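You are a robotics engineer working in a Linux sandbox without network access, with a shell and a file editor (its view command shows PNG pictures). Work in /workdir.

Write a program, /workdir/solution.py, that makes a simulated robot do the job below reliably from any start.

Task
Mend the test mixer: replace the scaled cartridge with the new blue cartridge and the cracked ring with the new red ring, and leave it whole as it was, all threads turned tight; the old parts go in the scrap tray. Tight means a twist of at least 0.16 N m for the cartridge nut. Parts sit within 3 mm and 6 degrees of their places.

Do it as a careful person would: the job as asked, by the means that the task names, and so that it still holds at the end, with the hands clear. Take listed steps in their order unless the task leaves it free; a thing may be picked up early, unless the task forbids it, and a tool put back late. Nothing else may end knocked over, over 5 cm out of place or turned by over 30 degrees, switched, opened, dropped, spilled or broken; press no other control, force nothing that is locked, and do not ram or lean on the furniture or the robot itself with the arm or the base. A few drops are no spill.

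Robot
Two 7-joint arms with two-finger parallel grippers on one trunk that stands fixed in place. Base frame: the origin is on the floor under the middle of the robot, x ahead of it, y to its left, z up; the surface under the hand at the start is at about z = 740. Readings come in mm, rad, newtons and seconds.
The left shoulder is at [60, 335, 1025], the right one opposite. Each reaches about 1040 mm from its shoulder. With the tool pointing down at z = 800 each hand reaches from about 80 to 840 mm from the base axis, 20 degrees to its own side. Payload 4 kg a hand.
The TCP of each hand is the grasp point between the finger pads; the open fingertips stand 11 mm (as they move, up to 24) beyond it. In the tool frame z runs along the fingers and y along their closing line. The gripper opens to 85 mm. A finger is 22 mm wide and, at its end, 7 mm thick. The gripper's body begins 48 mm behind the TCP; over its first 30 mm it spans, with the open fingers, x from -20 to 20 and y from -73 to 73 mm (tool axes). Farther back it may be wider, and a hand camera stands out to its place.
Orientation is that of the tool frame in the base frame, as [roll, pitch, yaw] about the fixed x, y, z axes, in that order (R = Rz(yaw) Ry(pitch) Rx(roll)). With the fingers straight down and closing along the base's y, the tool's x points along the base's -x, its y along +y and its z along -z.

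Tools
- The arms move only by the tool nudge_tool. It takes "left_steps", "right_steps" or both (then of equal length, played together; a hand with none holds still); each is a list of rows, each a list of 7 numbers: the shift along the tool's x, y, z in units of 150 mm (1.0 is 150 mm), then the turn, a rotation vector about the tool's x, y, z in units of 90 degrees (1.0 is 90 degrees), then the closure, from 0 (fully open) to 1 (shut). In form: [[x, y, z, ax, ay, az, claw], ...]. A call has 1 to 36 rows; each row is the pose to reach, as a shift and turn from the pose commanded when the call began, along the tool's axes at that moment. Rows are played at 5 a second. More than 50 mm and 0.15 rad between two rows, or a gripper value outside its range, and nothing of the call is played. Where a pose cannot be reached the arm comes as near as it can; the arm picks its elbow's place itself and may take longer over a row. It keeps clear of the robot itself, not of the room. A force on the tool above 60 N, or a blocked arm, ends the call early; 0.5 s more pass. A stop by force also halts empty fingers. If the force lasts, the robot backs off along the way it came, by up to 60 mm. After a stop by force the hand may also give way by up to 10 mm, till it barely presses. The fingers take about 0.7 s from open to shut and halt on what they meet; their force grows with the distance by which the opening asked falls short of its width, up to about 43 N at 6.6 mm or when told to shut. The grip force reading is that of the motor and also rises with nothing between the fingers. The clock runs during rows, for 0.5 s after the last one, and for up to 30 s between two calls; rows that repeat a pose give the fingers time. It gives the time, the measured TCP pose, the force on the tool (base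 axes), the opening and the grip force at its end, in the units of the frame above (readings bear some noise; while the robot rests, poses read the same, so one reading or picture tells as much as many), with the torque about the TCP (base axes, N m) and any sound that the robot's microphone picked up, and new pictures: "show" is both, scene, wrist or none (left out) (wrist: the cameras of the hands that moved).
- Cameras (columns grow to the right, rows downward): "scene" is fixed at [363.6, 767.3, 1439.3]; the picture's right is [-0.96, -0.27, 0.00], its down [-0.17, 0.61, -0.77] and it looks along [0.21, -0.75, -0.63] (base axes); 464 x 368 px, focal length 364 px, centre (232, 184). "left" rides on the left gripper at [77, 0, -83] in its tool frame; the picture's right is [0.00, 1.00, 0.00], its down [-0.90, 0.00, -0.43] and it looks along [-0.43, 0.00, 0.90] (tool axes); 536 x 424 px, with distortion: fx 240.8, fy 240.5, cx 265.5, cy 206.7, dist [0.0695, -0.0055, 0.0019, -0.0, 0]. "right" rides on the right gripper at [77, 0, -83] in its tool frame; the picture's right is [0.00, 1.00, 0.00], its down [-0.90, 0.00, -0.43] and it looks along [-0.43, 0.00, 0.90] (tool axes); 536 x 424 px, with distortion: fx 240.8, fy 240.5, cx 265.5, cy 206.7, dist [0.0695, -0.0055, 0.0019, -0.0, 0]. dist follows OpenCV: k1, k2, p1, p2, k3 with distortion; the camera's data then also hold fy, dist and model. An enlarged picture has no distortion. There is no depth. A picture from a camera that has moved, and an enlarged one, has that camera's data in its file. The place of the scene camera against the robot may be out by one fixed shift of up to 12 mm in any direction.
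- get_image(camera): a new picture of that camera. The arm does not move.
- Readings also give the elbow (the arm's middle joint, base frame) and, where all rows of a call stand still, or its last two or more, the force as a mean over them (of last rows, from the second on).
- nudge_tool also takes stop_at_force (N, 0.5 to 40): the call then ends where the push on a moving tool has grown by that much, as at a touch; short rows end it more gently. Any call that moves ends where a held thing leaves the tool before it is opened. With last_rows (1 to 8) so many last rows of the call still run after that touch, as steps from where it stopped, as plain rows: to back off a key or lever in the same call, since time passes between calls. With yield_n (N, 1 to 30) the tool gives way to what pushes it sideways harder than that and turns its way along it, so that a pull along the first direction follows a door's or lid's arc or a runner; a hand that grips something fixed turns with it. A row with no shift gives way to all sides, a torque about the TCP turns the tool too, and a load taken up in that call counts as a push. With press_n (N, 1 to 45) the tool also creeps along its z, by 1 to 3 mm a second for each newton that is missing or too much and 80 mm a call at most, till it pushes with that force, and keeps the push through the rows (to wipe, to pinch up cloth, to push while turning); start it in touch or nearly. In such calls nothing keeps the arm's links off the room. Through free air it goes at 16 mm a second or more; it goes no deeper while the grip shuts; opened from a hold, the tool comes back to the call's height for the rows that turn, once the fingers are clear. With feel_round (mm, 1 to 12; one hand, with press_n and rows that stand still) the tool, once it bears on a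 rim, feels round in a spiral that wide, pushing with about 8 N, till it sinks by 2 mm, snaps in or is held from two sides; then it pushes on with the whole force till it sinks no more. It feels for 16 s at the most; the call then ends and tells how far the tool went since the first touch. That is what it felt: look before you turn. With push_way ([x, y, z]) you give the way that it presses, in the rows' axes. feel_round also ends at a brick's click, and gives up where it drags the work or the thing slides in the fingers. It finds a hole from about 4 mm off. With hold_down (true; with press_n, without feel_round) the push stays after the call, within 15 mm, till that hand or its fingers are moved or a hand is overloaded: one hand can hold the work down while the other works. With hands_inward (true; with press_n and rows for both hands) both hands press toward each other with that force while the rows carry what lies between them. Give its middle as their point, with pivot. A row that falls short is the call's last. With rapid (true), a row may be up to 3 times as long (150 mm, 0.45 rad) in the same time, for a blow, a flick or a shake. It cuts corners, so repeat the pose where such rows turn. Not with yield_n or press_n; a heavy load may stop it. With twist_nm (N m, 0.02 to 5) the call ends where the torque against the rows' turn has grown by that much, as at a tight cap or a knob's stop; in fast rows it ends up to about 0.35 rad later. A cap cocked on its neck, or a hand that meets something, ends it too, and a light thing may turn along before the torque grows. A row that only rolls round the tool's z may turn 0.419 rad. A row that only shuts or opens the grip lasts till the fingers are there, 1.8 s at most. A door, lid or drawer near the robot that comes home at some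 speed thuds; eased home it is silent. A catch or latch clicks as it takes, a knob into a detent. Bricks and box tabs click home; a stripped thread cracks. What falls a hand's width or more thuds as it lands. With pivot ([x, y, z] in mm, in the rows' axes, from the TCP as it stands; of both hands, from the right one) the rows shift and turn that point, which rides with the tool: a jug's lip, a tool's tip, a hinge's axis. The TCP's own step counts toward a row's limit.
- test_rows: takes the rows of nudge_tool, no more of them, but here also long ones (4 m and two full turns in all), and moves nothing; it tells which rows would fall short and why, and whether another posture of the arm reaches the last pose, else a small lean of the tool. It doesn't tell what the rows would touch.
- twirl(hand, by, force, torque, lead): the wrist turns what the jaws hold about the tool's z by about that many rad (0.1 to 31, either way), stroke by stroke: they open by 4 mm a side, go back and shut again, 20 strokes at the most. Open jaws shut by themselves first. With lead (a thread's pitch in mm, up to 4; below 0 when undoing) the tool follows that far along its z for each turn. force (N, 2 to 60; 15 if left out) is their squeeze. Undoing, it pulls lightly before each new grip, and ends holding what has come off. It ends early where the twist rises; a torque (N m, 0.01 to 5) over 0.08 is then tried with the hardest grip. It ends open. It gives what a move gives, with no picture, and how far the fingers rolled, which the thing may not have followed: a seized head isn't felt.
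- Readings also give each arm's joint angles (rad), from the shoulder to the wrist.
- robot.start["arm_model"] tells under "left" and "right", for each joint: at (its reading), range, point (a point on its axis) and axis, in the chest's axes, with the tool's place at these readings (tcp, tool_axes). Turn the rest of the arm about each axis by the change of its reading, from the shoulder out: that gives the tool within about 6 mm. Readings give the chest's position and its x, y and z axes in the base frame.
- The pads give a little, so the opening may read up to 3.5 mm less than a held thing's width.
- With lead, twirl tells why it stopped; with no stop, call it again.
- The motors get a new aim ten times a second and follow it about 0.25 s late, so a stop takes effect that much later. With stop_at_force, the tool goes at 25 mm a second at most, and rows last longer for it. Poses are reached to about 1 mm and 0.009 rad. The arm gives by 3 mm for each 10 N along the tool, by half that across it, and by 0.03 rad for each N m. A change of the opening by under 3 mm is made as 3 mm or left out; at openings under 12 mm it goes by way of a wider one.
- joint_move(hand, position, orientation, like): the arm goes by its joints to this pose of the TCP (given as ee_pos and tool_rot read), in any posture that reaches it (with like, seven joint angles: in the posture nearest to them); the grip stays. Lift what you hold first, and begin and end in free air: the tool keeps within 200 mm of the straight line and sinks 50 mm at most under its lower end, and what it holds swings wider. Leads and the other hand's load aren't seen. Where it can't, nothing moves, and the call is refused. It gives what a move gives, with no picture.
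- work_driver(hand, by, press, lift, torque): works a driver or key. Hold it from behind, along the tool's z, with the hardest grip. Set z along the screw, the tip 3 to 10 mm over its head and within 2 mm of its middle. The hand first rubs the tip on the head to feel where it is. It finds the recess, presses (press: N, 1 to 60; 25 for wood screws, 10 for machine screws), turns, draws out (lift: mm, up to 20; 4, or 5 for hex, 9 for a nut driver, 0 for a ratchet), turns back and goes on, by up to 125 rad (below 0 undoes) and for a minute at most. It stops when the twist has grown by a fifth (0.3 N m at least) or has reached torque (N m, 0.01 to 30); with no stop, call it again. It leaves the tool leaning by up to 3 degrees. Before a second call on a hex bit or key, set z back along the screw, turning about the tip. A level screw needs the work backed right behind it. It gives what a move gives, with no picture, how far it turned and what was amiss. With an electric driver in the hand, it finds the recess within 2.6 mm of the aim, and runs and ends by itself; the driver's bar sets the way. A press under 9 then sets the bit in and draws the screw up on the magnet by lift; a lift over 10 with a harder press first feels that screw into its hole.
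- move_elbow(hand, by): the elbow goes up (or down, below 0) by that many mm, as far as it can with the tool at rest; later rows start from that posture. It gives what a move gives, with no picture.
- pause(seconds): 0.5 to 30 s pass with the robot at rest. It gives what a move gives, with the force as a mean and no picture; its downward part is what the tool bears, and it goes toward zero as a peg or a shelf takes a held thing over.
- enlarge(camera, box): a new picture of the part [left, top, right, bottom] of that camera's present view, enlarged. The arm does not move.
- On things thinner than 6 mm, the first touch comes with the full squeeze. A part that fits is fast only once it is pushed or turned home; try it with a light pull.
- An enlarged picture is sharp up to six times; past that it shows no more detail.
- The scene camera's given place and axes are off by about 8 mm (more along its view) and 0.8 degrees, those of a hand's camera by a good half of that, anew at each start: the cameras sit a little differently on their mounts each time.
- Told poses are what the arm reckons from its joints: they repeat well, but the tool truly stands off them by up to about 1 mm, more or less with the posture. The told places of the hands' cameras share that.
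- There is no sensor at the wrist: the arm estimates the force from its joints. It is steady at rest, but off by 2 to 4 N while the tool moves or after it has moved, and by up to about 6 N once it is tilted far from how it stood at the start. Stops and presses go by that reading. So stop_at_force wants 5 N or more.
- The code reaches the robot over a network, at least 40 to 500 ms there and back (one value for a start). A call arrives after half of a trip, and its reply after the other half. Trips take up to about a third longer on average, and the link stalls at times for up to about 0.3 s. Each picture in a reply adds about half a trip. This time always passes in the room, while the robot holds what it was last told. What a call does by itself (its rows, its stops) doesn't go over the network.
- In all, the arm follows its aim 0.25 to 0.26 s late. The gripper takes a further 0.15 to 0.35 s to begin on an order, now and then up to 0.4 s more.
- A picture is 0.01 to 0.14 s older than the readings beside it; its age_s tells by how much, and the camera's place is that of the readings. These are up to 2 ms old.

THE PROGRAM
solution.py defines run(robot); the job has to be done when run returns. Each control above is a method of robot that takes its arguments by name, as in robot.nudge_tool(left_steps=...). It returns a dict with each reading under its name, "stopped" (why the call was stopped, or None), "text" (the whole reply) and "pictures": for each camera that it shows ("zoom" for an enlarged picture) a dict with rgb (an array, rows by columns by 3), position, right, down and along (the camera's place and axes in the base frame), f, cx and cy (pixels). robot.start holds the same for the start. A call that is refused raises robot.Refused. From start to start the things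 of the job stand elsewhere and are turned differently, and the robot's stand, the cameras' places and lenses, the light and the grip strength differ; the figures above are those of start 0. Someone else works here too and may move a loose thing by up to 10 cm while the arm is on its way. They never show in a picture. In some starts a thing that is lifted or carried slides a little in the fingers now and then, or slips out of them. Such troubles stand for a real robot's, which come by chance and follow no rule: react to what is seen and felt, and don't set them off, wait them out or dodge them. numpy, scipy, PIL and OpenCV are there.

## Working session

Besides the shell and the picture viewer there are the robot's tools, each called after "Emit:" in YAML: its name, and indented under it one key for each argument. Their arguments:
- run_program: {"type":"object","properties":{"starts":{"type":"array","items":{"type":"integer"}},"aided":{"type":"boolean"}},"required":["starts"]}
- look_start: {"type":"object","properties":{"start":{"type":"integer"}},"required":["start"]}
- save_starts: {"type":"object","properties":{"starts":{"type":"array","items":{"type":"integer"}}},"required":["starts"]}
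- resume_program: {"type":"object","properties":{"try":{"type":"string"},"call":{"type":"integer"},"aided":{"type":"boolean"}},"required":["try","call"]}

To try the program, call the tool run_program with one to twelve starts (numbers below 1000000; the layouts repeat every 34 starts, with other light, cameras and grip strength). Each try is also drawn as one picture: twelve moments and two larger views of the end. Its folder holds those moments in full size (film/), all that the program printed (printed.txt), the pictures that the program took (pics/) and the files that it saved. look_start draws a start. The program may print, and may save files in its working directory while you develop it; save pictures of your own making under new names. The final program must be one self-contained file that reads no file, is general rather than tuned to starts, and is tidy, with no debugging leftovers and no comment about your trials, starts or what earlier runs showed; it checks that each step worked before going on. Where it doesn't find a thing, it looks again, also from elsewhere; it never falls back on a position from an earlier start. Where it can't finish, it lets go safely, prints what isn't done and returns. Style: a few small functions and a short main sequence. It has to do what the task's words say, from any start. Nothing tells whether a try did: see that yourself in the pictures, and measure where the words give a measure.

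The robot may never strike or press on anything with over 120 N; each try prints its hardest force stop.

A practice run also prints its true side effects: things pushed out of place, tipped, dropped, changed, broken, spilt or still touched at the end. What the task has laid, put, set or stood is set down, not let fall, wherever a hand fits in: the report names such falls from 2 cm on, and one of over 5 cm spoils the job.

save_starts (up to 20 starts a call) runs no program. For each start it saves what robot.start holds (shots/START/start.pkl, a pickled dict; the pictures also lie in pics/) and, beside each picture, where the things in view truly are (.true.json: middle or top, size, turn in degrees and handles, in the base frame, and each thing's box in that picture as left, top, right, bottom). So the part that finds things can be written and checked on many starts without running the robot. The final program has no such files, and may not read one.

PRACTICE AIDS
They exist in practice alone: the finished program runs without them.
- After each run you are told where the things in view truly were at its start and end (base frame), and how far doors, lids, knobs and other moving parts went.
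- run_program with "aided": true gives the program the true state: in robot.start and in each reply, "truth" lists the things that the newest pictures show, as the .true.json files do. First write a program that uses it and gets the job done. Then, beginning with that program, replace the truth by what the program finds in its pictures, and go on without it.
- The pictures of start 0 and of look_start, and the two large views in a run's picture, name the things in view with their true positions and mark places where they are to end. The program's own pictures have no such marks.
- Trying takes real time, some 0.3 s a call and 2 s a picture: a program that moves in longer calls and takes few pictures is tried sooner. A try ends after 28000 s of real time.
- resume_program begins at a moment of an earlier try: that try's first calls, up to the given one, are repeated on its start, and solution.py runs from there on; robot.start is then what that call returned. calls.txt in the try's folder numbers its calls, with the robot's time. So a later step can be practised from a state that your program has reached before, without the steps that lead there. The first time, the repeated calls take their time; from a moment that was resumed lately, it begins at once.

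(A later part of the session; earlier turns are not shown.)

Emit:
run_program:
  starts: [0,3,9,11,13,16,17,20]
  aided: true

```text
start 0: the program ran to its end; ended at 1068 s after 495 calls; force stops 0; side effects: none; picture: runs/030_start0/film.png
truly, at the start (base frame, mm): blue cartridge middle [760.0, -128.0, 774.0], turned 128.0 degrees; red ring middle [521.0, -303.0, 745.0], turned -178.0 degrees; tap shroud middle [630.0, 0.0, 878.0], turned -90.0 degrees; mixer lever middle [595.0, 0.0, 916.0], turned -90.0 degrees; scrap tray top [607.0, 352.0, 744.0], turned -110.0 degrees; scrap tray middle [607.0, 352.0, 757.0], turned -110.0 degrees
truly, at the end (base frame, mm): blue cartridge middle [570.0, 9.0, 777.0], turned 173.0 degrees; red ring middle [521.0, -303.0, 745.0], turned -178.0 degrees; cartridge nut middle [630.0, 0.0, 872.0], turned -90.0 degrees; tap shroud middle [440.0, 239.0, 766.0], turned -47.0 degrees; mixer lever middle [413.0, 52.0, 752.0], turned 111.0 degrees; scaled cartridge middle [630.0, 0.0, 886.0], turned -90.0 degrees; cracked ring middle [630.0, 0.0, 895.0], turned -90.0 degrees; scrap tray top [607.0, 352.0, 744.0], turned -110.0 degrees; scrap tray middle [607.0, 352.0, 757.0], turned -110.0 degrees
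OK lever  [ 137.   41. -100.] pushes 1 -> [ 217.  -51. -100.]
OK shroud  [108.   2. -86.] pushes 1 -> [ 190. -238.  -86.]
setup: the blue cartridge is not to be seen
Trouble: the blue cartridge is not to be seen.
Trouble: the blue cartridge is not to be seen.
Trouble: the blue cartridge is not to be seen.
Trouble: the blue cartridge is not to be seen.
FAILED blue cartridge  [ 60.  20. -56.] pushes 1 -> [ 60.  -8. -75.]

start 3: the program ran to its end; ended at 797 s after 321 calls; force stops 0; side effects: none; picture: runs/030_start3/film.png
truly, at the start (base frame, mm): blue cartridge middle [718.0, -371.0, 774.0], turned 1.0 degrees; red ring middle [611.0, -307.0, 745.0], turned 176.0 degrees; tap shroud middle [630.0, -150.0, 878.0], turned -90.0 degrees; mixer lever middle [595.0, -150.0, 916.0], turned -90.0 degrees; scrap tray top [633.0, 127.0, 744.0], turned -82.0 degrees
truly, at the end (base frame, mm): blue cartridge middle [401.0, -140.0, 774.0], turned -32.0 degrees; red ring middle [611.0, -307.0, 745.0], turned 176.0 degrees; cartridge nut middle [630.0, -150.0, 872.0], turned -90.0 degrees; tap shroud middle [419.0, 0.0, 766.0], turned -23.0 degrees; mixer lever middle [389.0, -284.0, 752.0], turned -116.0 degrees; scaled cartridge middle [630.0, -150.0, 886.0], turned -90.0 degrees; cracked ring middle [630.0, -150.0, 895.0], turned -90.0 degrees; scrap tray top [633.0, 127.0, 744.0], turned -82.0 degrees; scrap tray middle [633.0, 127.0, 757.0], turned -82.0 degrees
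OK lever  [ 133.  -68. -100.] pushes 1 -> [ 241.  134. -100.]
OK shroud lying [105.  -3. -85.] pushes 1 -> [ 211. -150.  -86.]
OK blue cartridge  [ 92.  21. -78.] pushes 2 -> [229. -10. -78.]

start 9: the program ran to its end; ended at 579 s after 290 calls; force stops 0; side effects: none; picture: runs/030_start9/film.png
truly, at the start (base frame, mm): blue cartridge middle [524.0, -323.0, 774.0], turned 109.0 degrees; red ring middle [534.0, -179.0, 745.0], turned 158.0 degrees; tap shroud middle [630.0, -50.0, 878.0], turned -90.0 degrees; mixer lever middle [596.0, -50.0, 916.0], turned -90.0 degrees; scrap tray top [520.0, 296.0, 744.0], turned -58.0 degrees
truly, at the end (base frame, mm): blue cartridge middle [524.0, -323.0, 774.0], turned 109.0 degrees; red ring middle [380.0, -80.0, 745.0], turned -162.0 degrees; cartridge nut middle [630.0, -50.0, 872.0], turned -90.0 degrees; tap shroud middle [559.0, -500.0, 766.0], turned 75.0 degrees; mixer lever middle [411.0, 135.0, 752.0], turned 115.0 degrees; scaled cartridge middle [630.0, -50.0, 886.0], turned -91.0 degrees; cracked ring middle [630.0, -49.0, 895.0], turned -89.0 degrees; scrap tray top [520.0, 296.0, 744.0], turned -58.0 degrees; scrap tray middle [520.0, 296.0, 757.0], turned -58.0 degrees
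OK lever  [133. -61. -99.] pushes 1 -> [ 220. -185.  -99.]
Trouble: something is in the way under the shroud.
OK shroud  [104.  -6. -85.] pushes 2 -> [ 71. 450. -85.]
setup: no hand can take the red ring where it has to go
OK red ring  [ 184.  172. -106.] pushes 0 -> [ 250.   30. -106.]

start 11: the program ran to its end; ended at 808 s after 353 calls; force stops 0; side effects: none; picture: runs/030_start11/film.png
truly, at the start (base frame, mm): blue cartridge middle [513.0, -140.0, 774.0], turned -122.0 degrees; red ring middle [677.0, -240.0, 745.0], turned -113.0 degrees; tap shroud middle [680.0, -100.0, 878.0], turned -90.0 degrees; mixer lever middle [646.0, -100.0, 916.0], turned -90.0 degrees; scrap tray top [604.0, 289.0, 744.0], turned -108.0 degrees
truly, at the end (base frame, mm): blue cartridge middle [513.0, -140.0, 774.0], turned -122.0 degrees; red ring middle [459.0, -260.0, 745.0], turned -94.0 degrees; cartridge nut middle [680.0, -100.0, 872.0], turned -90.0 degrees; tap shroud middle [419.0, -40.0, 766.0], turned -20.0 degrees; mixer lever middle [857.0, -131.0, 760.0], turned -66.0 degrees; scaled cartridge middle [680.0, -100.0, 886.0], turned -90.0 degrees; cracked ring middle [680.0, -100.0, 895.0], turned -90.0 degrees; scrap tray top [604.0, 289.0, 744.0], turned -108.0 degrees
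Trouble: the lever slipped out of the fingers.
Trouble: the lever is not to be seen.
Trouble: the lever is not to be seen.
Trouble: the lever is not to be seen.
FAILED lever  [-120.   64. -100.] pushes 0 -> [-176.   31.  -92.]
setup: the shroud can't be brought to its place in this grip
OK shroud  [ -0.  -1. 100.] pushes 0 -> [262. -60. -86.]
setup: no hand can take the red ring where it has to go
OK red ring  [   4.  140. -107.] pushes 0 -> [ 222.  160. -107.]

start 13: the program ran to its end; ended at 549 s after 254 calls; force stops 0; side effects: none; picture: runs/030_start13/film.png
truly, at the start (base frame, mm): blue cartridge middle [629.0, -188.0, 774.0], turned 178.0 degrees; red ring middle [494.0, 6.0, 745.0], turned -126.0 degrees; tap shroud middle [630.0, 0.0, 878.0], turned -90.0 degrees; mixer lever middle [595.0, 0.0, 916.0], turned -90.0 degrees; scrap tray top [733.0, 261.0, 744.0], turned -94.0 degrees
truly, at the end (base frame, mm): blue cartridge middle [629.0, -188.0, 774.0], turned 178.0 degrees; red ring middle [358.0, -119.0, 745.0], turned -81.0 degrees; cartridge nut middle [630.0, 0.0, 872.0], turned -90.0 degrees; tap shroud middle [362.0, 36.0, 766.0], turned -95.0 degrees; mixer lever middle [441.0, 309.0, 752.0], turned -31.0 degrees; scaled cartridge middle [630.0, 0.0, 886.0], turned -90.0 degrees; cracked ring middle [630.0, 0.0, 895.0], turned -90.0 degrees; scrap tray top [733.0, 261.0, 744.0], turned -94.0 degrees
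OK lever  [-61. -73. -80.] pushes 0 -> [ 189. -309. -100.]
OK shroud  [-63.  -3. -66.] pushes 1 -> [268. -37. -86.]
setup: no hand can take the red ring where it has to go
OK red ring  [ 136.   -6. -107.] pushes 3 -> [ 272.  118. -107.]

start 16: the program ran to its end; ended at 343 s after 149 calls; force stops 0; side effects: none; picture: runs/030_start16/film.png
truly, at the start (base frame, mm): blue cartridge middle [554.0, -30.0, 774.0], turned -129.0 degrees; red ring middle [656.0, -60.0, 745.0], turned -177.0 degrees; tap shroud middle [680.0, 50.0, 878.0], turned -90.0 degrees; mixer lever middle [645.0, 50.0, 916.0], turned -90.0 degrees; scrap tray top [746.0, 322.0, 744.0], turned -120.0 degrees
truly, at the end (base frame, mm): blue cartridge middle [559.0, 199.0, 774.0], turned 117.0 degrees; red ring middle [656.0, -60.0, 745.0], turned -177.0 degrees; cartridge nut middle [680.0, 50.0, 872.0], turned -90.0 degrees; tap shroud middle [379.0, 39.0, 766.0], turned -117.0 degrees; mixer lever middle [425.0, 247.0, 752.0], turned -72.0 degrees; scaled cartridge middle [680.0, 50.0, 886.0], turned -90.0 degrees; cracked ring middle [680.0, 50.0, 895.0], turned -90.0 degrees; scrap tray top [746.0, 322.0, 744.0], turned -120.0 degrees; scrap tray middle [746.0, 322.0, 757.0], turned -120.0 degrees
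setup: no hand can take the lever where it has to go
OK lever  [35.  1. 64.] pushes 0 -> [ 255. -196. -100.]
setup: list index out of range
OK shroud  [-0.  1. 26.] pushes 0 -> [301.  13. -86.]
OK blue cartridge lying [118.  92. -95.] pushes 0 -> [ 121. -148.  -78.]

start 17: the program ran to its end; ended at 701 s after 255 calls; force stops 0; side effects: none; picture: runs/030_start17/film.png
truly, at the start (base frame, mm): blue cartridge middle [447.0, -64.0, 774.0], turned 104.0 degrees; red ring middle [556.0, -346.0, 745.0], turned -172.0 degrees; tap shroud middle [630.0, 0.0, 878.0], turned -90.0 degrees; mixer lever middle [595.0, 0.0, 916.0], turned -90.0 degrees; scrap tray top [520.0, 271.0, 744.0], turned -90.0 degrees
truly, at the end (base frame, mm): blue cartridge middle [380.0, 20.0, 774.0], turned 147.0 degrees; red ring middle [556.0, -346.0, 745.0], turned -172.0 degrees; cartridge nut middle [630.0, 0.0, 872.0], turned -90.0 degrees; tap shroud middle [460.0, 99.0, 766.0], turned -82.0 degrees; mixer lever middle [483.0, -220.0, 752.0], turned 49.0 degrees; scaled cartridge middle [630.0, 0.0, 886.0], turned -90.0 degrees; cracked ring middle [630.0, 0.0, 895.0], turned -90.0 degrees; scrap tray top [520.0, 271.0, 744.0], turned -90.0 degrees; scrap tray middle [520.0, 271.0, 757.0], turned -90.0 degrees
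OK lever  [ 122.   38. -101.] pushes 1 -> [ 146.  220. -101.]
OK shroud  [ 47. -43. -67.] pushes 1 -> [170. -98. -87.]
OK blue cartridge  [-49.   2. -59.] pushes 1 -> [250. -19. -79.]

start 20: the program ran to its end; ended at 1564 s after 778 calls; force stops 0; side effects: none; picture: runs/030_start20/film.png
truly, at the start (base frame, mm): blue cartridge middle [768.0, -37.0, 774.0], turned -50.0 degrees; red ring middle [632.0, -223.0, 745.0], turned -31.0 degrees; tap shroud middle [630.0, 0.0, 878.0], turned -90.0 degrees; mixer lever middle [595.0, 0.0, 916.0], turned -90.0 degrees; scrap tray top [531.0, 217.0, 744.0], turned -98.0 degrees; scrap tray middle [531.0, 217.0, 757.0], turned -98.0 degrees
truly, at the end (base frame, mm): blue cartridge middle [380.0, 21.0, 774.0], turned 49.0 degrees; red ring middle [632.0, -223.0, 745.0], turned -31.0 degrees; cartridge nut middle [630.0, 0.0, 872.0], turned -90.0 degrees; tap shroud middle [503.0, -115.0, 768.0], turned -131.0 degrees; mixer lever middle [490.0, -356.0, 752.0], turned 60.0 degrees; scaled cartridge middle [630.0, 0.0, 886.0], turned -90.0 degrees; cracked ring middle [630.0, 0.0, 895.0], turned -90.0 degrees; scrap tray top [531.0, 217.0, 744.0], turned -98.0 degrees; scrap tray middle [531.0, 217.0, 757.0], turned -98.0 degrees
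OK lever  [ 137.   43. -100.] pushes 1 -> [ 137.  357. -100.]
Trouble: the shroud can't be stood on the table.
Trouble: no hand can take the shroud where it has to go.
Trouble: the fingers do not get round the shroud.
Trouble: no hand can take the shroud where it has to go.
FAILED shroud  [ 50.  42. -66.] pushes 11 -> [106.  60. -85.]
OK blue cartridge  [101.   3. -78.] pushes 1 -> [250. -19. -78.]
```

```bash
cd /workdir && n=$(grep -n "RECOVER shroud" runs/030_start20/log.txt | cut -d: -f1); sed -n "$n,\$p" runs/030_start20/log.txt | grep "push_out\|TROUB\|stop_at\|see.*shroud.*score 0.[5-9]\|plan shroud [lr]" | sed 's/(0\.[0-9. ]*)//; s/moved.*ERR/ERR/; s/{.stop_at_force.: /{/; s/STOP.*/STOP/; s/Tz.* j/j/' | head -70 | cut -c1-190
```

```text
[134  286.2] push_out shroud
[138  306.3]     nudge r 16 {7.0} p [626.2 -57.1 784. ] F [ 1.5 -0.9  0.8] j [-0.4  1.4 -1.1  1.4  0.5  0.7  2.8] 
[139  313.0]     nudge r 30 {10} p [536.8 -57.9 783.8] F [ 2.8  0.2 -2.1] j [-0.5  1.3 -1.1  1.7  0.5  0.5  2.7] 
[145  321.6]   see 46 r shroud  score 0.53  p [531.23 -40.65 767.95] axis [-0.94  0.35 -0.  ] yaw 60.8 ERR [-0.08  2.57  0.94] true tilt/yaw [90. 69.] 0.9s
[146  321.6]   see 47 r shroud  score 0.53  p [531.31 -40.6  768.4 ] axis [-0.93  0.36 -0.  ] yaw 54.7 ERR [0.01 2.65 1.37] true tilt/yaw [90. 69.] 0.9s
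[147  321.6]   see 48 r shroud ASKEW score 0.54  p [553.31 -41.15 785.  ] axis [ 1.   -0.    0.07] yaw 59.6 ERR [72.25 -7.27 19.73] true tilt/yaw [90. 69.] 1.2s
[169  365.8]   see 66 r shroud ASKEW score 0.61  p [ 854.95 -453.45  770.16] axis [ 0.32  0.95 -0.08] yaw -140.1 ERR [ 356.15 -394.87    0.98] true tilt/yaw [90. 69.] 0.6s
[172  365.8] push_out shroud
[200  418.9]   see 91 r shroud ASKEW score 0.62  p [ 861.92 -455.31  771.48] axis [ 0.31  0.95 -0.08] yaw -112.1 ERR [ 363.1  -396.72    2.33] true tilt/yaw [90. 69.] 0.8s
[200  418.9] push_out shroud
[212  447.1]   see 100 r shroud  score 0.55  p [ 366.84 -716.2   769.93] axis [ 0.89 -0.46 -0.  ] yaw -150.8 ERR [-117.11 -694.23    2.91] true tilt/yaw [90. 69.] 1.0s
[226  473.4]   see 111 r shroud ASKEW score 0.61  p [ 857.2  -453.81  775.13] axis [ 0.32  0.94 -0.08] yaw -114.3 ERR [ 358.42 -395.24    5.94] true tilt/yaw [90. 69.] 0.5s
[228  473.4] push_out shroud
[257  518.1]   see 136 r shroud ASKEW score 0.64  p [ 861.97 -455.49  771.41] axis [ 0.31  0.95 -0.09] yaw -88.5 ERR [ 363.08 -396.89    2.15] true tilt/yaw [90. 69.] 0.5s
[257  518.1] push_out shroud
[268  540.0]   see 144 r shroud  score 0.54  p [ 371.08 -708.62  769.01] axis [ 0.89 -0.46  0.  ] yaw -49.3 ERR [-112.88 -686.66    2.02] true tilt/yaw [90. 69.] 0.8s
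[285  564.4]   see 158 r shroud ASKEW score 0.61  p [ 855.16 -452.97  773.17] axis [ 0.32  0.95 -0.08] yaw -137.7 ERR [ 356.4  -394.4     4.05] true tilt/yaw [90. 69.] 0.5s
[285  564.4] TROUBLE the shroud can't be stood on the table
[285  564.4] push_out shroud
[299  589.5]   see 169 r shroud  score 0.54  p [ 397.62 -717.54  770.41] axis [ 0.83 -0.56  0.  ] yaw -13.2 ERR [ -87.9  -698.17    3.44] true tilt/yaw [90. 69.] 0.7s
[303  599.0]   see 172 r shroud  score 0.54  p [658.71 -51.01 788.01] axis [ 1.  0. -0.] yaw 124.3 ERR [177.71 -16.97  20.96] true tilt/yaw [90. 69.] 0.7s
[304  599.0]   see 173 r shroud ASKEW score 0.67  p [596.66 -75.99 778.73] axis [0.01 0.99 0.11] yaw 149.0 ERR [ 90.04 -16.14  14.5 ] true tilt/yaw [90. 69.] 0.9s
[305  599.0]   see 174 r shroud  score 0.54  p [658.72 -50.81 786.69] axis [ 1.  0. -0.] yaw 104.8 ERR [177.72 -16.69  19.67] true tilt/yaw [90. 69.] 0.9s
[305  599.0] push_out shroud
[309  614.9]     nudge r 16 {7.0} p [549.9 -49.8 786.5] F [ 1.5 -0.5 -0.3] j [-0.4  1.2 -0.9  1.7 -0.1  0.4  1.6] 
[310  621.6]     nudge r 30 {10} p [633.1 -84.6 786.6] F [ 0.1 -0.3 -1.8] j [-0.4  1.2 -0.8  1.3 -0.   0.7  1.6] 
[316  629.8]   see 176 r shroud ASKEW score 0.52  p [560.87 -16.55 775.85] axis [-0.   -1.    0.07] yaw -148.1 ERR [53.87 -8.48 10.79] true tilt/yaw [90. 69.] 0.9s
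[318  629.8]   see 178 r shroud ASKEW score 0.53  p [565.48 -69.   772.12] axis [ 0.01  1.   -0.07] yaw -127.5 ERR [58.79 -9.07  3.33] true tilt/yaw [90. 69.] 0.8s
[323  640.1]   see 182 r shroud  score 0.50  p [634.77  76.99 787.55] axis [-0.01 -1.    0.02] yaw -89.1 ERR [127.6   85.    21.09] true tilt/yaw [90. 69.] 0.9s
[328  651.5]   see 186 r shroud  score 0.55  p [659.07 -50.9  786.84] axis [ 1.  0. -0.] yaw 116.4 ERR [178.07 -16.78  19.79] true tilt/yaw [90. 69.] 0.8s
[329  651.5]   see 187 r shroud ASKEW score 0.68  p [596.76 -75.97 777.67] axis [0.01 0.99 0.1 ] yaw 154.0 ERR [ 90.1  -16.11  13.39] true tilt/yaw [90. 69.] 0.8s
[330  651.5]   see 188 r shroud  score 0.55  p [659.06 -50.97 787.16] axis [ 1.  0. -0.] yaw 133.7 ERR [178.06 -16.9   20.08] true tilt/yaw [90. 69.] 0.9s
[331  651.5] push_out shroud
[335  667.7]     nudge r 16 {7.0} p [550.3 -49.4 786.7] F [ 3.5 -1.5  0.9] j [-0.4  1.2 -0.9  1.7 -0.   0.5  1.6] 
[336  674.6]     nudge r 31 {10} p [633.4 -83.9 787.4] F [ 0.4 -0.4 -1.6] j [-0.4  1.2 -0.9  1.3  0.   0.7  1.6] 
[342  683.0]   see 191 r shroud ASKEW score 0.51  p [560.75 -16.62 773.98] axis [-0.   -1.    0.08] yaw -146.5 ERR [53.74 -8.54  8.97] true tilt/yaw [90. 69.] 0.9s
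[344  683.0]   see 193 r shroud ASKEW score 0.51  p [564.84 -69.19 767.89] axis [ 0.02  1.   -0.07] yaw -24.0 ERR [58.26 -9.26 -0.98] true tilt/yaw [90. 69.] 0.9s
[348  693.5]   see 196 r shroud  score 0.50  p [663.27  76.67 784.4 ] axis [-0.01 -1.    0.02] yaw -81.7 ERR [156.06  84.67  17.87] true tilt/yaw [90. 69.] 0.9s
[349  693.5]   see 197 r shroud  score 0.50  p [635.02  77.01 787.98] axis [-0.01 -1.    0.02] yaw -89.3 ERR [127.85  85.02  21.47] true tilt/yaw [90. 69.] 0.9s
[354  705.5]   see 201 r shroud  score 0.52  p [658.68 -50.8  787.22] axis [ 1.  0. -0.] yaw 126.3 ERR [177.68 -16.74  20.19] true tilt/yaw [90. 69.] 0.7s
[355  705.5]   see 202 r shroud ASKEW score 0.66  p [596.41 -75.87 777.96] axis [0.01 0.99 0.1 ] yaw 151.2 ERR [ 89.77 -16.01  13.64] true tilt/yaw [90. 69.] 0.8s
[356  705.5]   see 203 r shroud  score 0.53  p [658.67 -50.69 786.92] axis [ 1.  0. -0.] yaw 109.8 ERR [177.67 -16.61  19.89] true tilt/yaw [90. 69.] 0.8s
[357  705.5] push_out shroud
[361  721.6]     nudge r 16 {7.0} p [550.  -49.1 786.1] F [ 1.8 -0.1  1.1] j [-0.4  1.2 -0.9  1.7  0.   0.4  1.5] 
[362  729.0]     nudge r 30 {10} p [632.9 -84.5 786.6] F [ 1.5  0.5 -1.2] j [-0.4  1.3 -0.9  1.3  0.   0.7  1.5] 
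[368  737.4]   see 206 r shroud ASKEW score 0.51  p [565.57 -16.96 770.75] axis [-0.   -1.    0.08] yaw -22.9 ERR [58.54 -8.88  5.74] true tilt/yaw [90. 69.] 0.9s
[370  737.4]   see 208 r shroud ASKEW score 0.51  p [565.84 -69.31 769.38] axis [ 0.01  1.   -0.07] yaw -97.9 ERR [59.17 -9.38  0.49] true tilt/yaw [90. 69.] 0.8s
[380  758.7]   see 216 r shroud  score 0.60  p [659.06 -49.46 787.54] axis [ 1. -0.  0.] yaw -66.2 ERR [178.06 -15.56  20.58] true tilt/yaw [90. 69.] 0.6s
[382  758.7]   see 218 r shroud  score 0.59  p [659.03 -49.42 786.97] axis [ 1.   -0.01  0.  ] yaw -67.8 ERR [178.03 -15.59  20.01] true tilt/yaw [90. 69.] 0.7s
[418  816.6]   see 245 r shroud  score 0.52  p [ 399.62 -713.77  768.61] axis [-0.83  0.55  0.  ] yaw 132.8 ERR [-129.07 -665.43    1.63] true tilt/yaw [90. 69.] 0.7s
[419  816.6]   see 246 r shroud  score 0.54  p [ 397.12 -717.65  769.44] axis [ 0.83 -0.56  0.  ] yaw -47.3 ERR [ -88.34 -698.2     2.51] true tilt/yaw [90. 69.] 0.6s
[427  828.5]   plan shroud right lean 1.30 rolls 0.35 2.34 [687.1  -55.89 798.62] [ 399.27 -123.46  780.72] 0.1s
[427  828.5]   plan shroud right lean 1.30 rolls 0.35 2.34 [687.1  -55.89 798.62] [ 399.27 -123.46  780.72] 0.1s
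[448  867.3]   see 265 r shroud  score 0.51  p [664.36  76.92 782.27] axis [-0.01 -1.    0.02] yaw -80.0 ERR [157.03  84.93  15.73] true tilt/yaw [90. 69.] 0.9s
[449  867.3]   see 266 r shroud  score 0.50  p [634.92  77.22 788.14] axis [-0.01 -1.    0.02] yaw -93.8 ERR [127.76  85.23  21.63] true tilt/yaw [90. 69.] 1.0s
[454  878.7]   see 270 r shroud  score 0.56  p [658.73 -50.88 787.81] axis [ 1.  0. -0.] yaw 125.9 ERR [177.73 -16.83  20.75] true tilt/yaw [90. 69.] 0.7s
[455  878.7]   see 271 r shroud ASKEW score 0.68  p [596.91 -76.07 779.45] axis [0.01 0.99 0.1 ] yaw 140.7 ERR [ 90.26 -16.22  15.16] true tilt/yaw [90. 69.] 0.9s
[456  878.7]   see 272 r shroud  score 0.56  p [658.68 -50.84 787.56] axis [ 1.  0. -0.] yaw 127.2 ERR [177.68 -16.77  20.48] true tilt/yaw [90. 69.] 0.9s
[457  878.7] TROUBLE no hand can take the shroud where it has to go
[457  878.7] push_out shroud
[462  899.3]     nudge r 16 {7.0} p [550.6 -43.2 788.7] F [ 0.5 -0.3  0.8] j [ 0.3  0.8  0.1  1.6 -0.8  0.7 -1.3] 
[463  906.2]     nudge r 31 {10} p [633.  -77.5 789.2] F [-0.9  0.3 -1.2] j [ 0.3  1.   0.1  1.3 -0.7  0.9 -1.3] 
[469  916.8]   see 275 r shroud  score 0.53  p [529.96 -64.12 767.3 ] axis [0.01 1.   0.  ] yaw 87.5 ERR [23.15 -4.12  0.4 ] true tilt/yaw [90. 69.] 0.9s
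[493  959.2]   see 295 r shroud  score 0.70  p [532.99 -44.33 766.87] axis [-0.94  0.35  0.  ] yaw 119.3 ERR [ 1.61 -1.29 -0.06] true tilt/yaw [90. 69.] 0.8s
[496  959.2] push_out shroud
[502  987.5]     nudge l 16 {7.0} p [474.1   4.3 767.7] F [0.5 0.1 1. ] j [ 1.2  1.   0.2  1.7  1.   0.8 -2.4] 
[503  991.1]     nudge l 31 {10} p [484.4 -28.5 767.2] F [-1.  -0.2 -0.2] j [ 1.2  1.   0.2  1.6  0.9  0.9 -2.3] STOP
[510 1005.0]   see 300 r shroud ASKEW score 0.58  p [530.87 -22.18 771.92] axis [ 0.   -0.99  0.11] yaw -9.3 ERR [ 7.92 11.97  7.7 ] true tilt/yaw [90. 73.] 1.0s
[516 1015.7]   see 305 r shroud  score 0.50  p [550.25 -62.62 768.42] axis [-0.96  0.28  0.  ] yaw -169.1 ERR [2.27 4.59 1.49] true tilt/yaw [90. 73.] 0.9s
[522 1027.3]   see 310 r shroud  score 0.57  p [501.92 -56.26 767.82] axis [ 0.96 -0.29  0.  ] yaw 2.6 ERR [ 3.83 -3.71  0.93] true tilt/yaw [90. 73.] 0.8s
```

```bash
cd /workdir && n=$(grep -n "RECOVER blue" runs/030_start0/log.txt | cut -d: -f1); sed -n "$((n-75)),$((n+3))p" runs/030_start0/log.txt | grep "push_out\|TROUB\|stop_at\|see.*score" | sed 's/(0\.[0-9. ]*)//; s/moved.*ERR/ERR/; s/{.stop_at_force.: /{/; s/STOP.*/STOP/; s/Tz.* j/j/' | head -30 | cut -c1-190; echo; n=$(grep -n "lever slipped" runs/030_start11/log.txt | cut -d: -f1); sed -n "$((n-6)),$((n+50))p" runs/030_start11/log.txt | grep "push_out\|TROUB\|stop_at\|see.*score" | sed 's/(0\.[0-9. ]*)//; s/moved.*ERR/ERR/; s/{.stop_at_force.: /{/; s/STOP.*/STOP/; s/Tz.* j/j/' | head -30 | cut -c1-190
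```

```text
[229  520.9]   see 98 l shroud  score 0.75  p [439.6  239.45 739.76] axis [-0. -0.  1.] yaw 15.1 ERR [-0.4   0.45 -0.24] true tilt/yaw [  0. -47.] 0.4s
[233  530.7]   see 99 r blue cartridge  score 0.73  p [ 758.85 -128.45  740.22] axis [-0.  0.  1.] yaw 1.2 ERR [-1.15 -0.45  0.22] true tilt/yaw [  0. 128.] 0.4s
[235  537.3]     nudge r 16 {7.0} p [ 753.4 -128.3  781.3] F [ 0.7 -2.4  1. ] j [ 3.1 -1.2  2.2  1.1  1.2  1.   2.2] 
[242  555.1]   see 100 r blue cartridge  score 0.58  p [587.33 -60.95 831.73] axis [ 0.01 -0.    1.  ] yaw 60.0 ERR [-0.67 -0.95 -0.27] true tilt/yaw [   0. -172.] 0.4s
[243  563.0]     nudge r 30 {7.0} p [586.  -65.5 801.9] F [-0.2 -2.7  0.5] j [ 3.1 -0.9  2.5  1.6  0.6  0.6 -2.9] STOP
[246  567.0]   see 101 r blue cartridge  score 0.72  p [588.98 -60.43 759.63] axis [-0. -0.  1.] yaw 60.2 ERR [-0.02 -0.43 -0.37] true tilt/yaw [   0. -172.] 0.4s
[246  567.0] push_out blue cartridge
[253  596.3]     nudge l 16 {7.0} p [ 584.3 -101.4  782. ] F [-3.3 -1.2  3. ] j [ 1.5  1.5  1.3  1.1 -0.5  1.  -3. ] 
[254  601.7]     nudge l 23 {10} p [562.9 -50.7 782.1] F [-2.5 -3.3  2. ] j [ 1.6  1.5  1.3  1.4 -0.5  0.8 -2.9] 
[274  646.9]   see 111 r blue cartridge ASKEW score 0.47  p [571.75 -11.75 762.41] axis [ 0.02 -0.16  0.99] yaw 16.5 ERR [ 2.44  1.76 -0.09] true tilt/yaw [  10. -166.] 0.8s
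[275  646.9]   see 112 r blue cartridge ASKEW score 0.47  p [570.75 -12.68 764.38] axis [ 0.01 -0.16  0.99] yaw 14.4 ERR [1.25 0.8  1.87] true tilt/yaw [  10. -166.] 1.0s
[295  687.3] TROUBLE the blue cartridge is not to be seen

[ 77  150.5]     nudge r 11 {7.0} p [ 801.9 -134.1  768.5] F [1.8 0.4 4. ] j [-0.   1.5 -1.3  0.5  1.   1.3  0.9] 
[ 80  156.1] TROUBLE the lever slipped out of the fingers
[ 86  162.5]   see 33 r lever  score 0.20  p [858.75 -93.47 764.22] axis [ 0. -0. -1.] yaw -84.4 ERR [ 1.81 37.51 -7.88] true tilt/yaw [ 89. -66.] 1.0s
[ 87  162.5]   see 34 r lever  score 0.21  p [ 734.24 -133.72  783.4 ] axis [-0. -0. -1.] yaw 76.0 ERR [-122.78   -2.76   11.3 ] true tilt/yaw [ 89. -66.] 0.7s
[ 88  162.5]   see 35 r lever  score 0.18  p [873.79 -53.7  760.67] axis [ 0. -0. -1.] yaw -82.1 ERR [ 16.81  77.27 -11.43] true tilt/yaw [ 89. -66.] 0.9s
[ 92  173.3]   see 38 r lever  score 0.25  p [859.7  -93.23 764.42] axis [ 0. -0. -1.] yaw -80.4 ERR [ 2.71 37.76 -7.68] true tilt/yaw [ 89. -66.] 1.0s
[ 93  173.3]   see 39 r lever  score 0.20  p [ 739.81 -126.11  784.03] axis [ 0.01  0.   -1.  ] yaw 94.9 ERR [-117.12    4.93   11.93] true tilt/yaw [ 89. -66.] 0.9s
[ 94  173.3]   see 40 r lever ASKEW score 0.20  p [ 638.7  -143.72  784.8 ] axis [-0.15 -0.14 -0.98] yaw -16.9 ERR [-220.09  -14.39   12.96] true tilt/yaw [ 89. -66.] 1.0s
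[ 98  187.6]   see 43 r lever  score 0.24  p [858.1  -93.85 762.15] axis [-0.  0. -1.] yaw -71.1 ERR [ 1.09 37.18 -9.95] true tilt/yaw [ 89. -66.] 0.9s
[ 99  187.6]   see 44 r lever  score 0.24  p [855.4  -88.88 764.13] axis [-0.  0. -1.] yaw -81.2 ERR [-1.61 42.14 -7.97] true tilt/yaw [ 89. -66.] 0.9s
[100  187.6]   see 45 r lever  score 0.25  p [710.65 -41.15 783.9 ] axis [-0. -0. -1.] yaw 168.3 ERR [-146.35   89.8    11.8 ] true tilt/yaw [ 89. -66.] 0.8s
[104  198.8]   see 48 r lever ASKEW score 0.19  p [ 931.3  -254.27  765.36] axis [ 0.03  0.09 -1.  ] yaw -92.1 ERR [  74.67 -122.2    -6.68] true tilt/yaw [ 89. -66.] 0.8s
[105  198.8]   see 49 r lever  score 0.11  p [ 888.   -788.88  765.71] axis [-0.  0. -1.] yaw -176.5 ERR [  30.99 -657.87   -6.39] true tilt/yaw [ 89. -66.] 0.9s
[106  198.8]   see 50 r lever  score 0.11  p [ 850.33 -796.66  763.85] axis [ 0. -0. -1.] yaw 0.5 ERR [  -6.66 -665.69   -8.25] true tilt/yaw [ 89. -66.] 1.0s
[110  208.2]   see 53 r lever  score 0.52  p [ 598.53 -806.9   767.32] axis [ 0.  0. -1.] yaw 9.5 ERR [-258.46 -675.87   -4.78] true tilt/yaw [ 89. -66.] 0.4s
[111  208.2]   see 54 r lever  score 0.18  p [622.52 -26.6  764.64] axis [ 0.  0. -1.] yaw 9.3 ERR [-234.46  104.42   -7.46] true tilt/yaw [ 89. -66.] 0.9s
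[112  208.2]   see 55 r lever  score 0.19  p [622.81 -27.06 763.2 ] axis [-0. -0. -1.] yaw 10.4 ERR [-234.2   103.92   -8.9 ] true tilt/yaw [ 89. -66.] 0.8s
[117  226.2]   see 58 l lever  score 0.16  p [725.79 623.88 763.59] axis [-0. -0. -1.] yaw -171.3 ERR [-131.22  754.87   -8.51] true tilt/yaw [ 89. -66.] 0.9s
[118  226.2]   see 59 l lever  score 0.21  p [857.48 616.92 769.25] axis [ 0. -0. -1.] yaw -170.5 ERR [  0.49 747.86  -2.85] true tilt/yaw [ 89. -66.] 0.9s
[119  226.2]   see 60 l lever  score 0.13  p [727.53 655.72 763.56] axis [-0. -0. -1.] yaw -149.9 ERR [-129.47  786.67   -8.54] true tilt/yaw [ 89. -66.] 0.8s
[124  238.4]   see 63 r lever  score 0.20  p [ 202.6  -426.87  765.25] axis [-0. -0. -1.] yaw 71.3 ERR [-654.4  -295.87   -6.85] true tilt/yaw [ 89. -66.] 0.8s
[125  238.4]   see 64 r lever  score 0.20  p [ 200.95 -427.53  763.53] axis [ 0. -0. -1.] yaw 69.7 ERR [-656.01 -296.54   -8.57] true tilt/yaw [ 89. -66.] 0.8s
[126  238.4]   see 65 r lever  score 0.18  p [ 238.17 -473.    762.97] axis [ 0. -0. -1.] yaw 86.7 ERR [-618.79 -342.01   -9.13] true tilt/yaw [ 89. -66.] 0.8s
```

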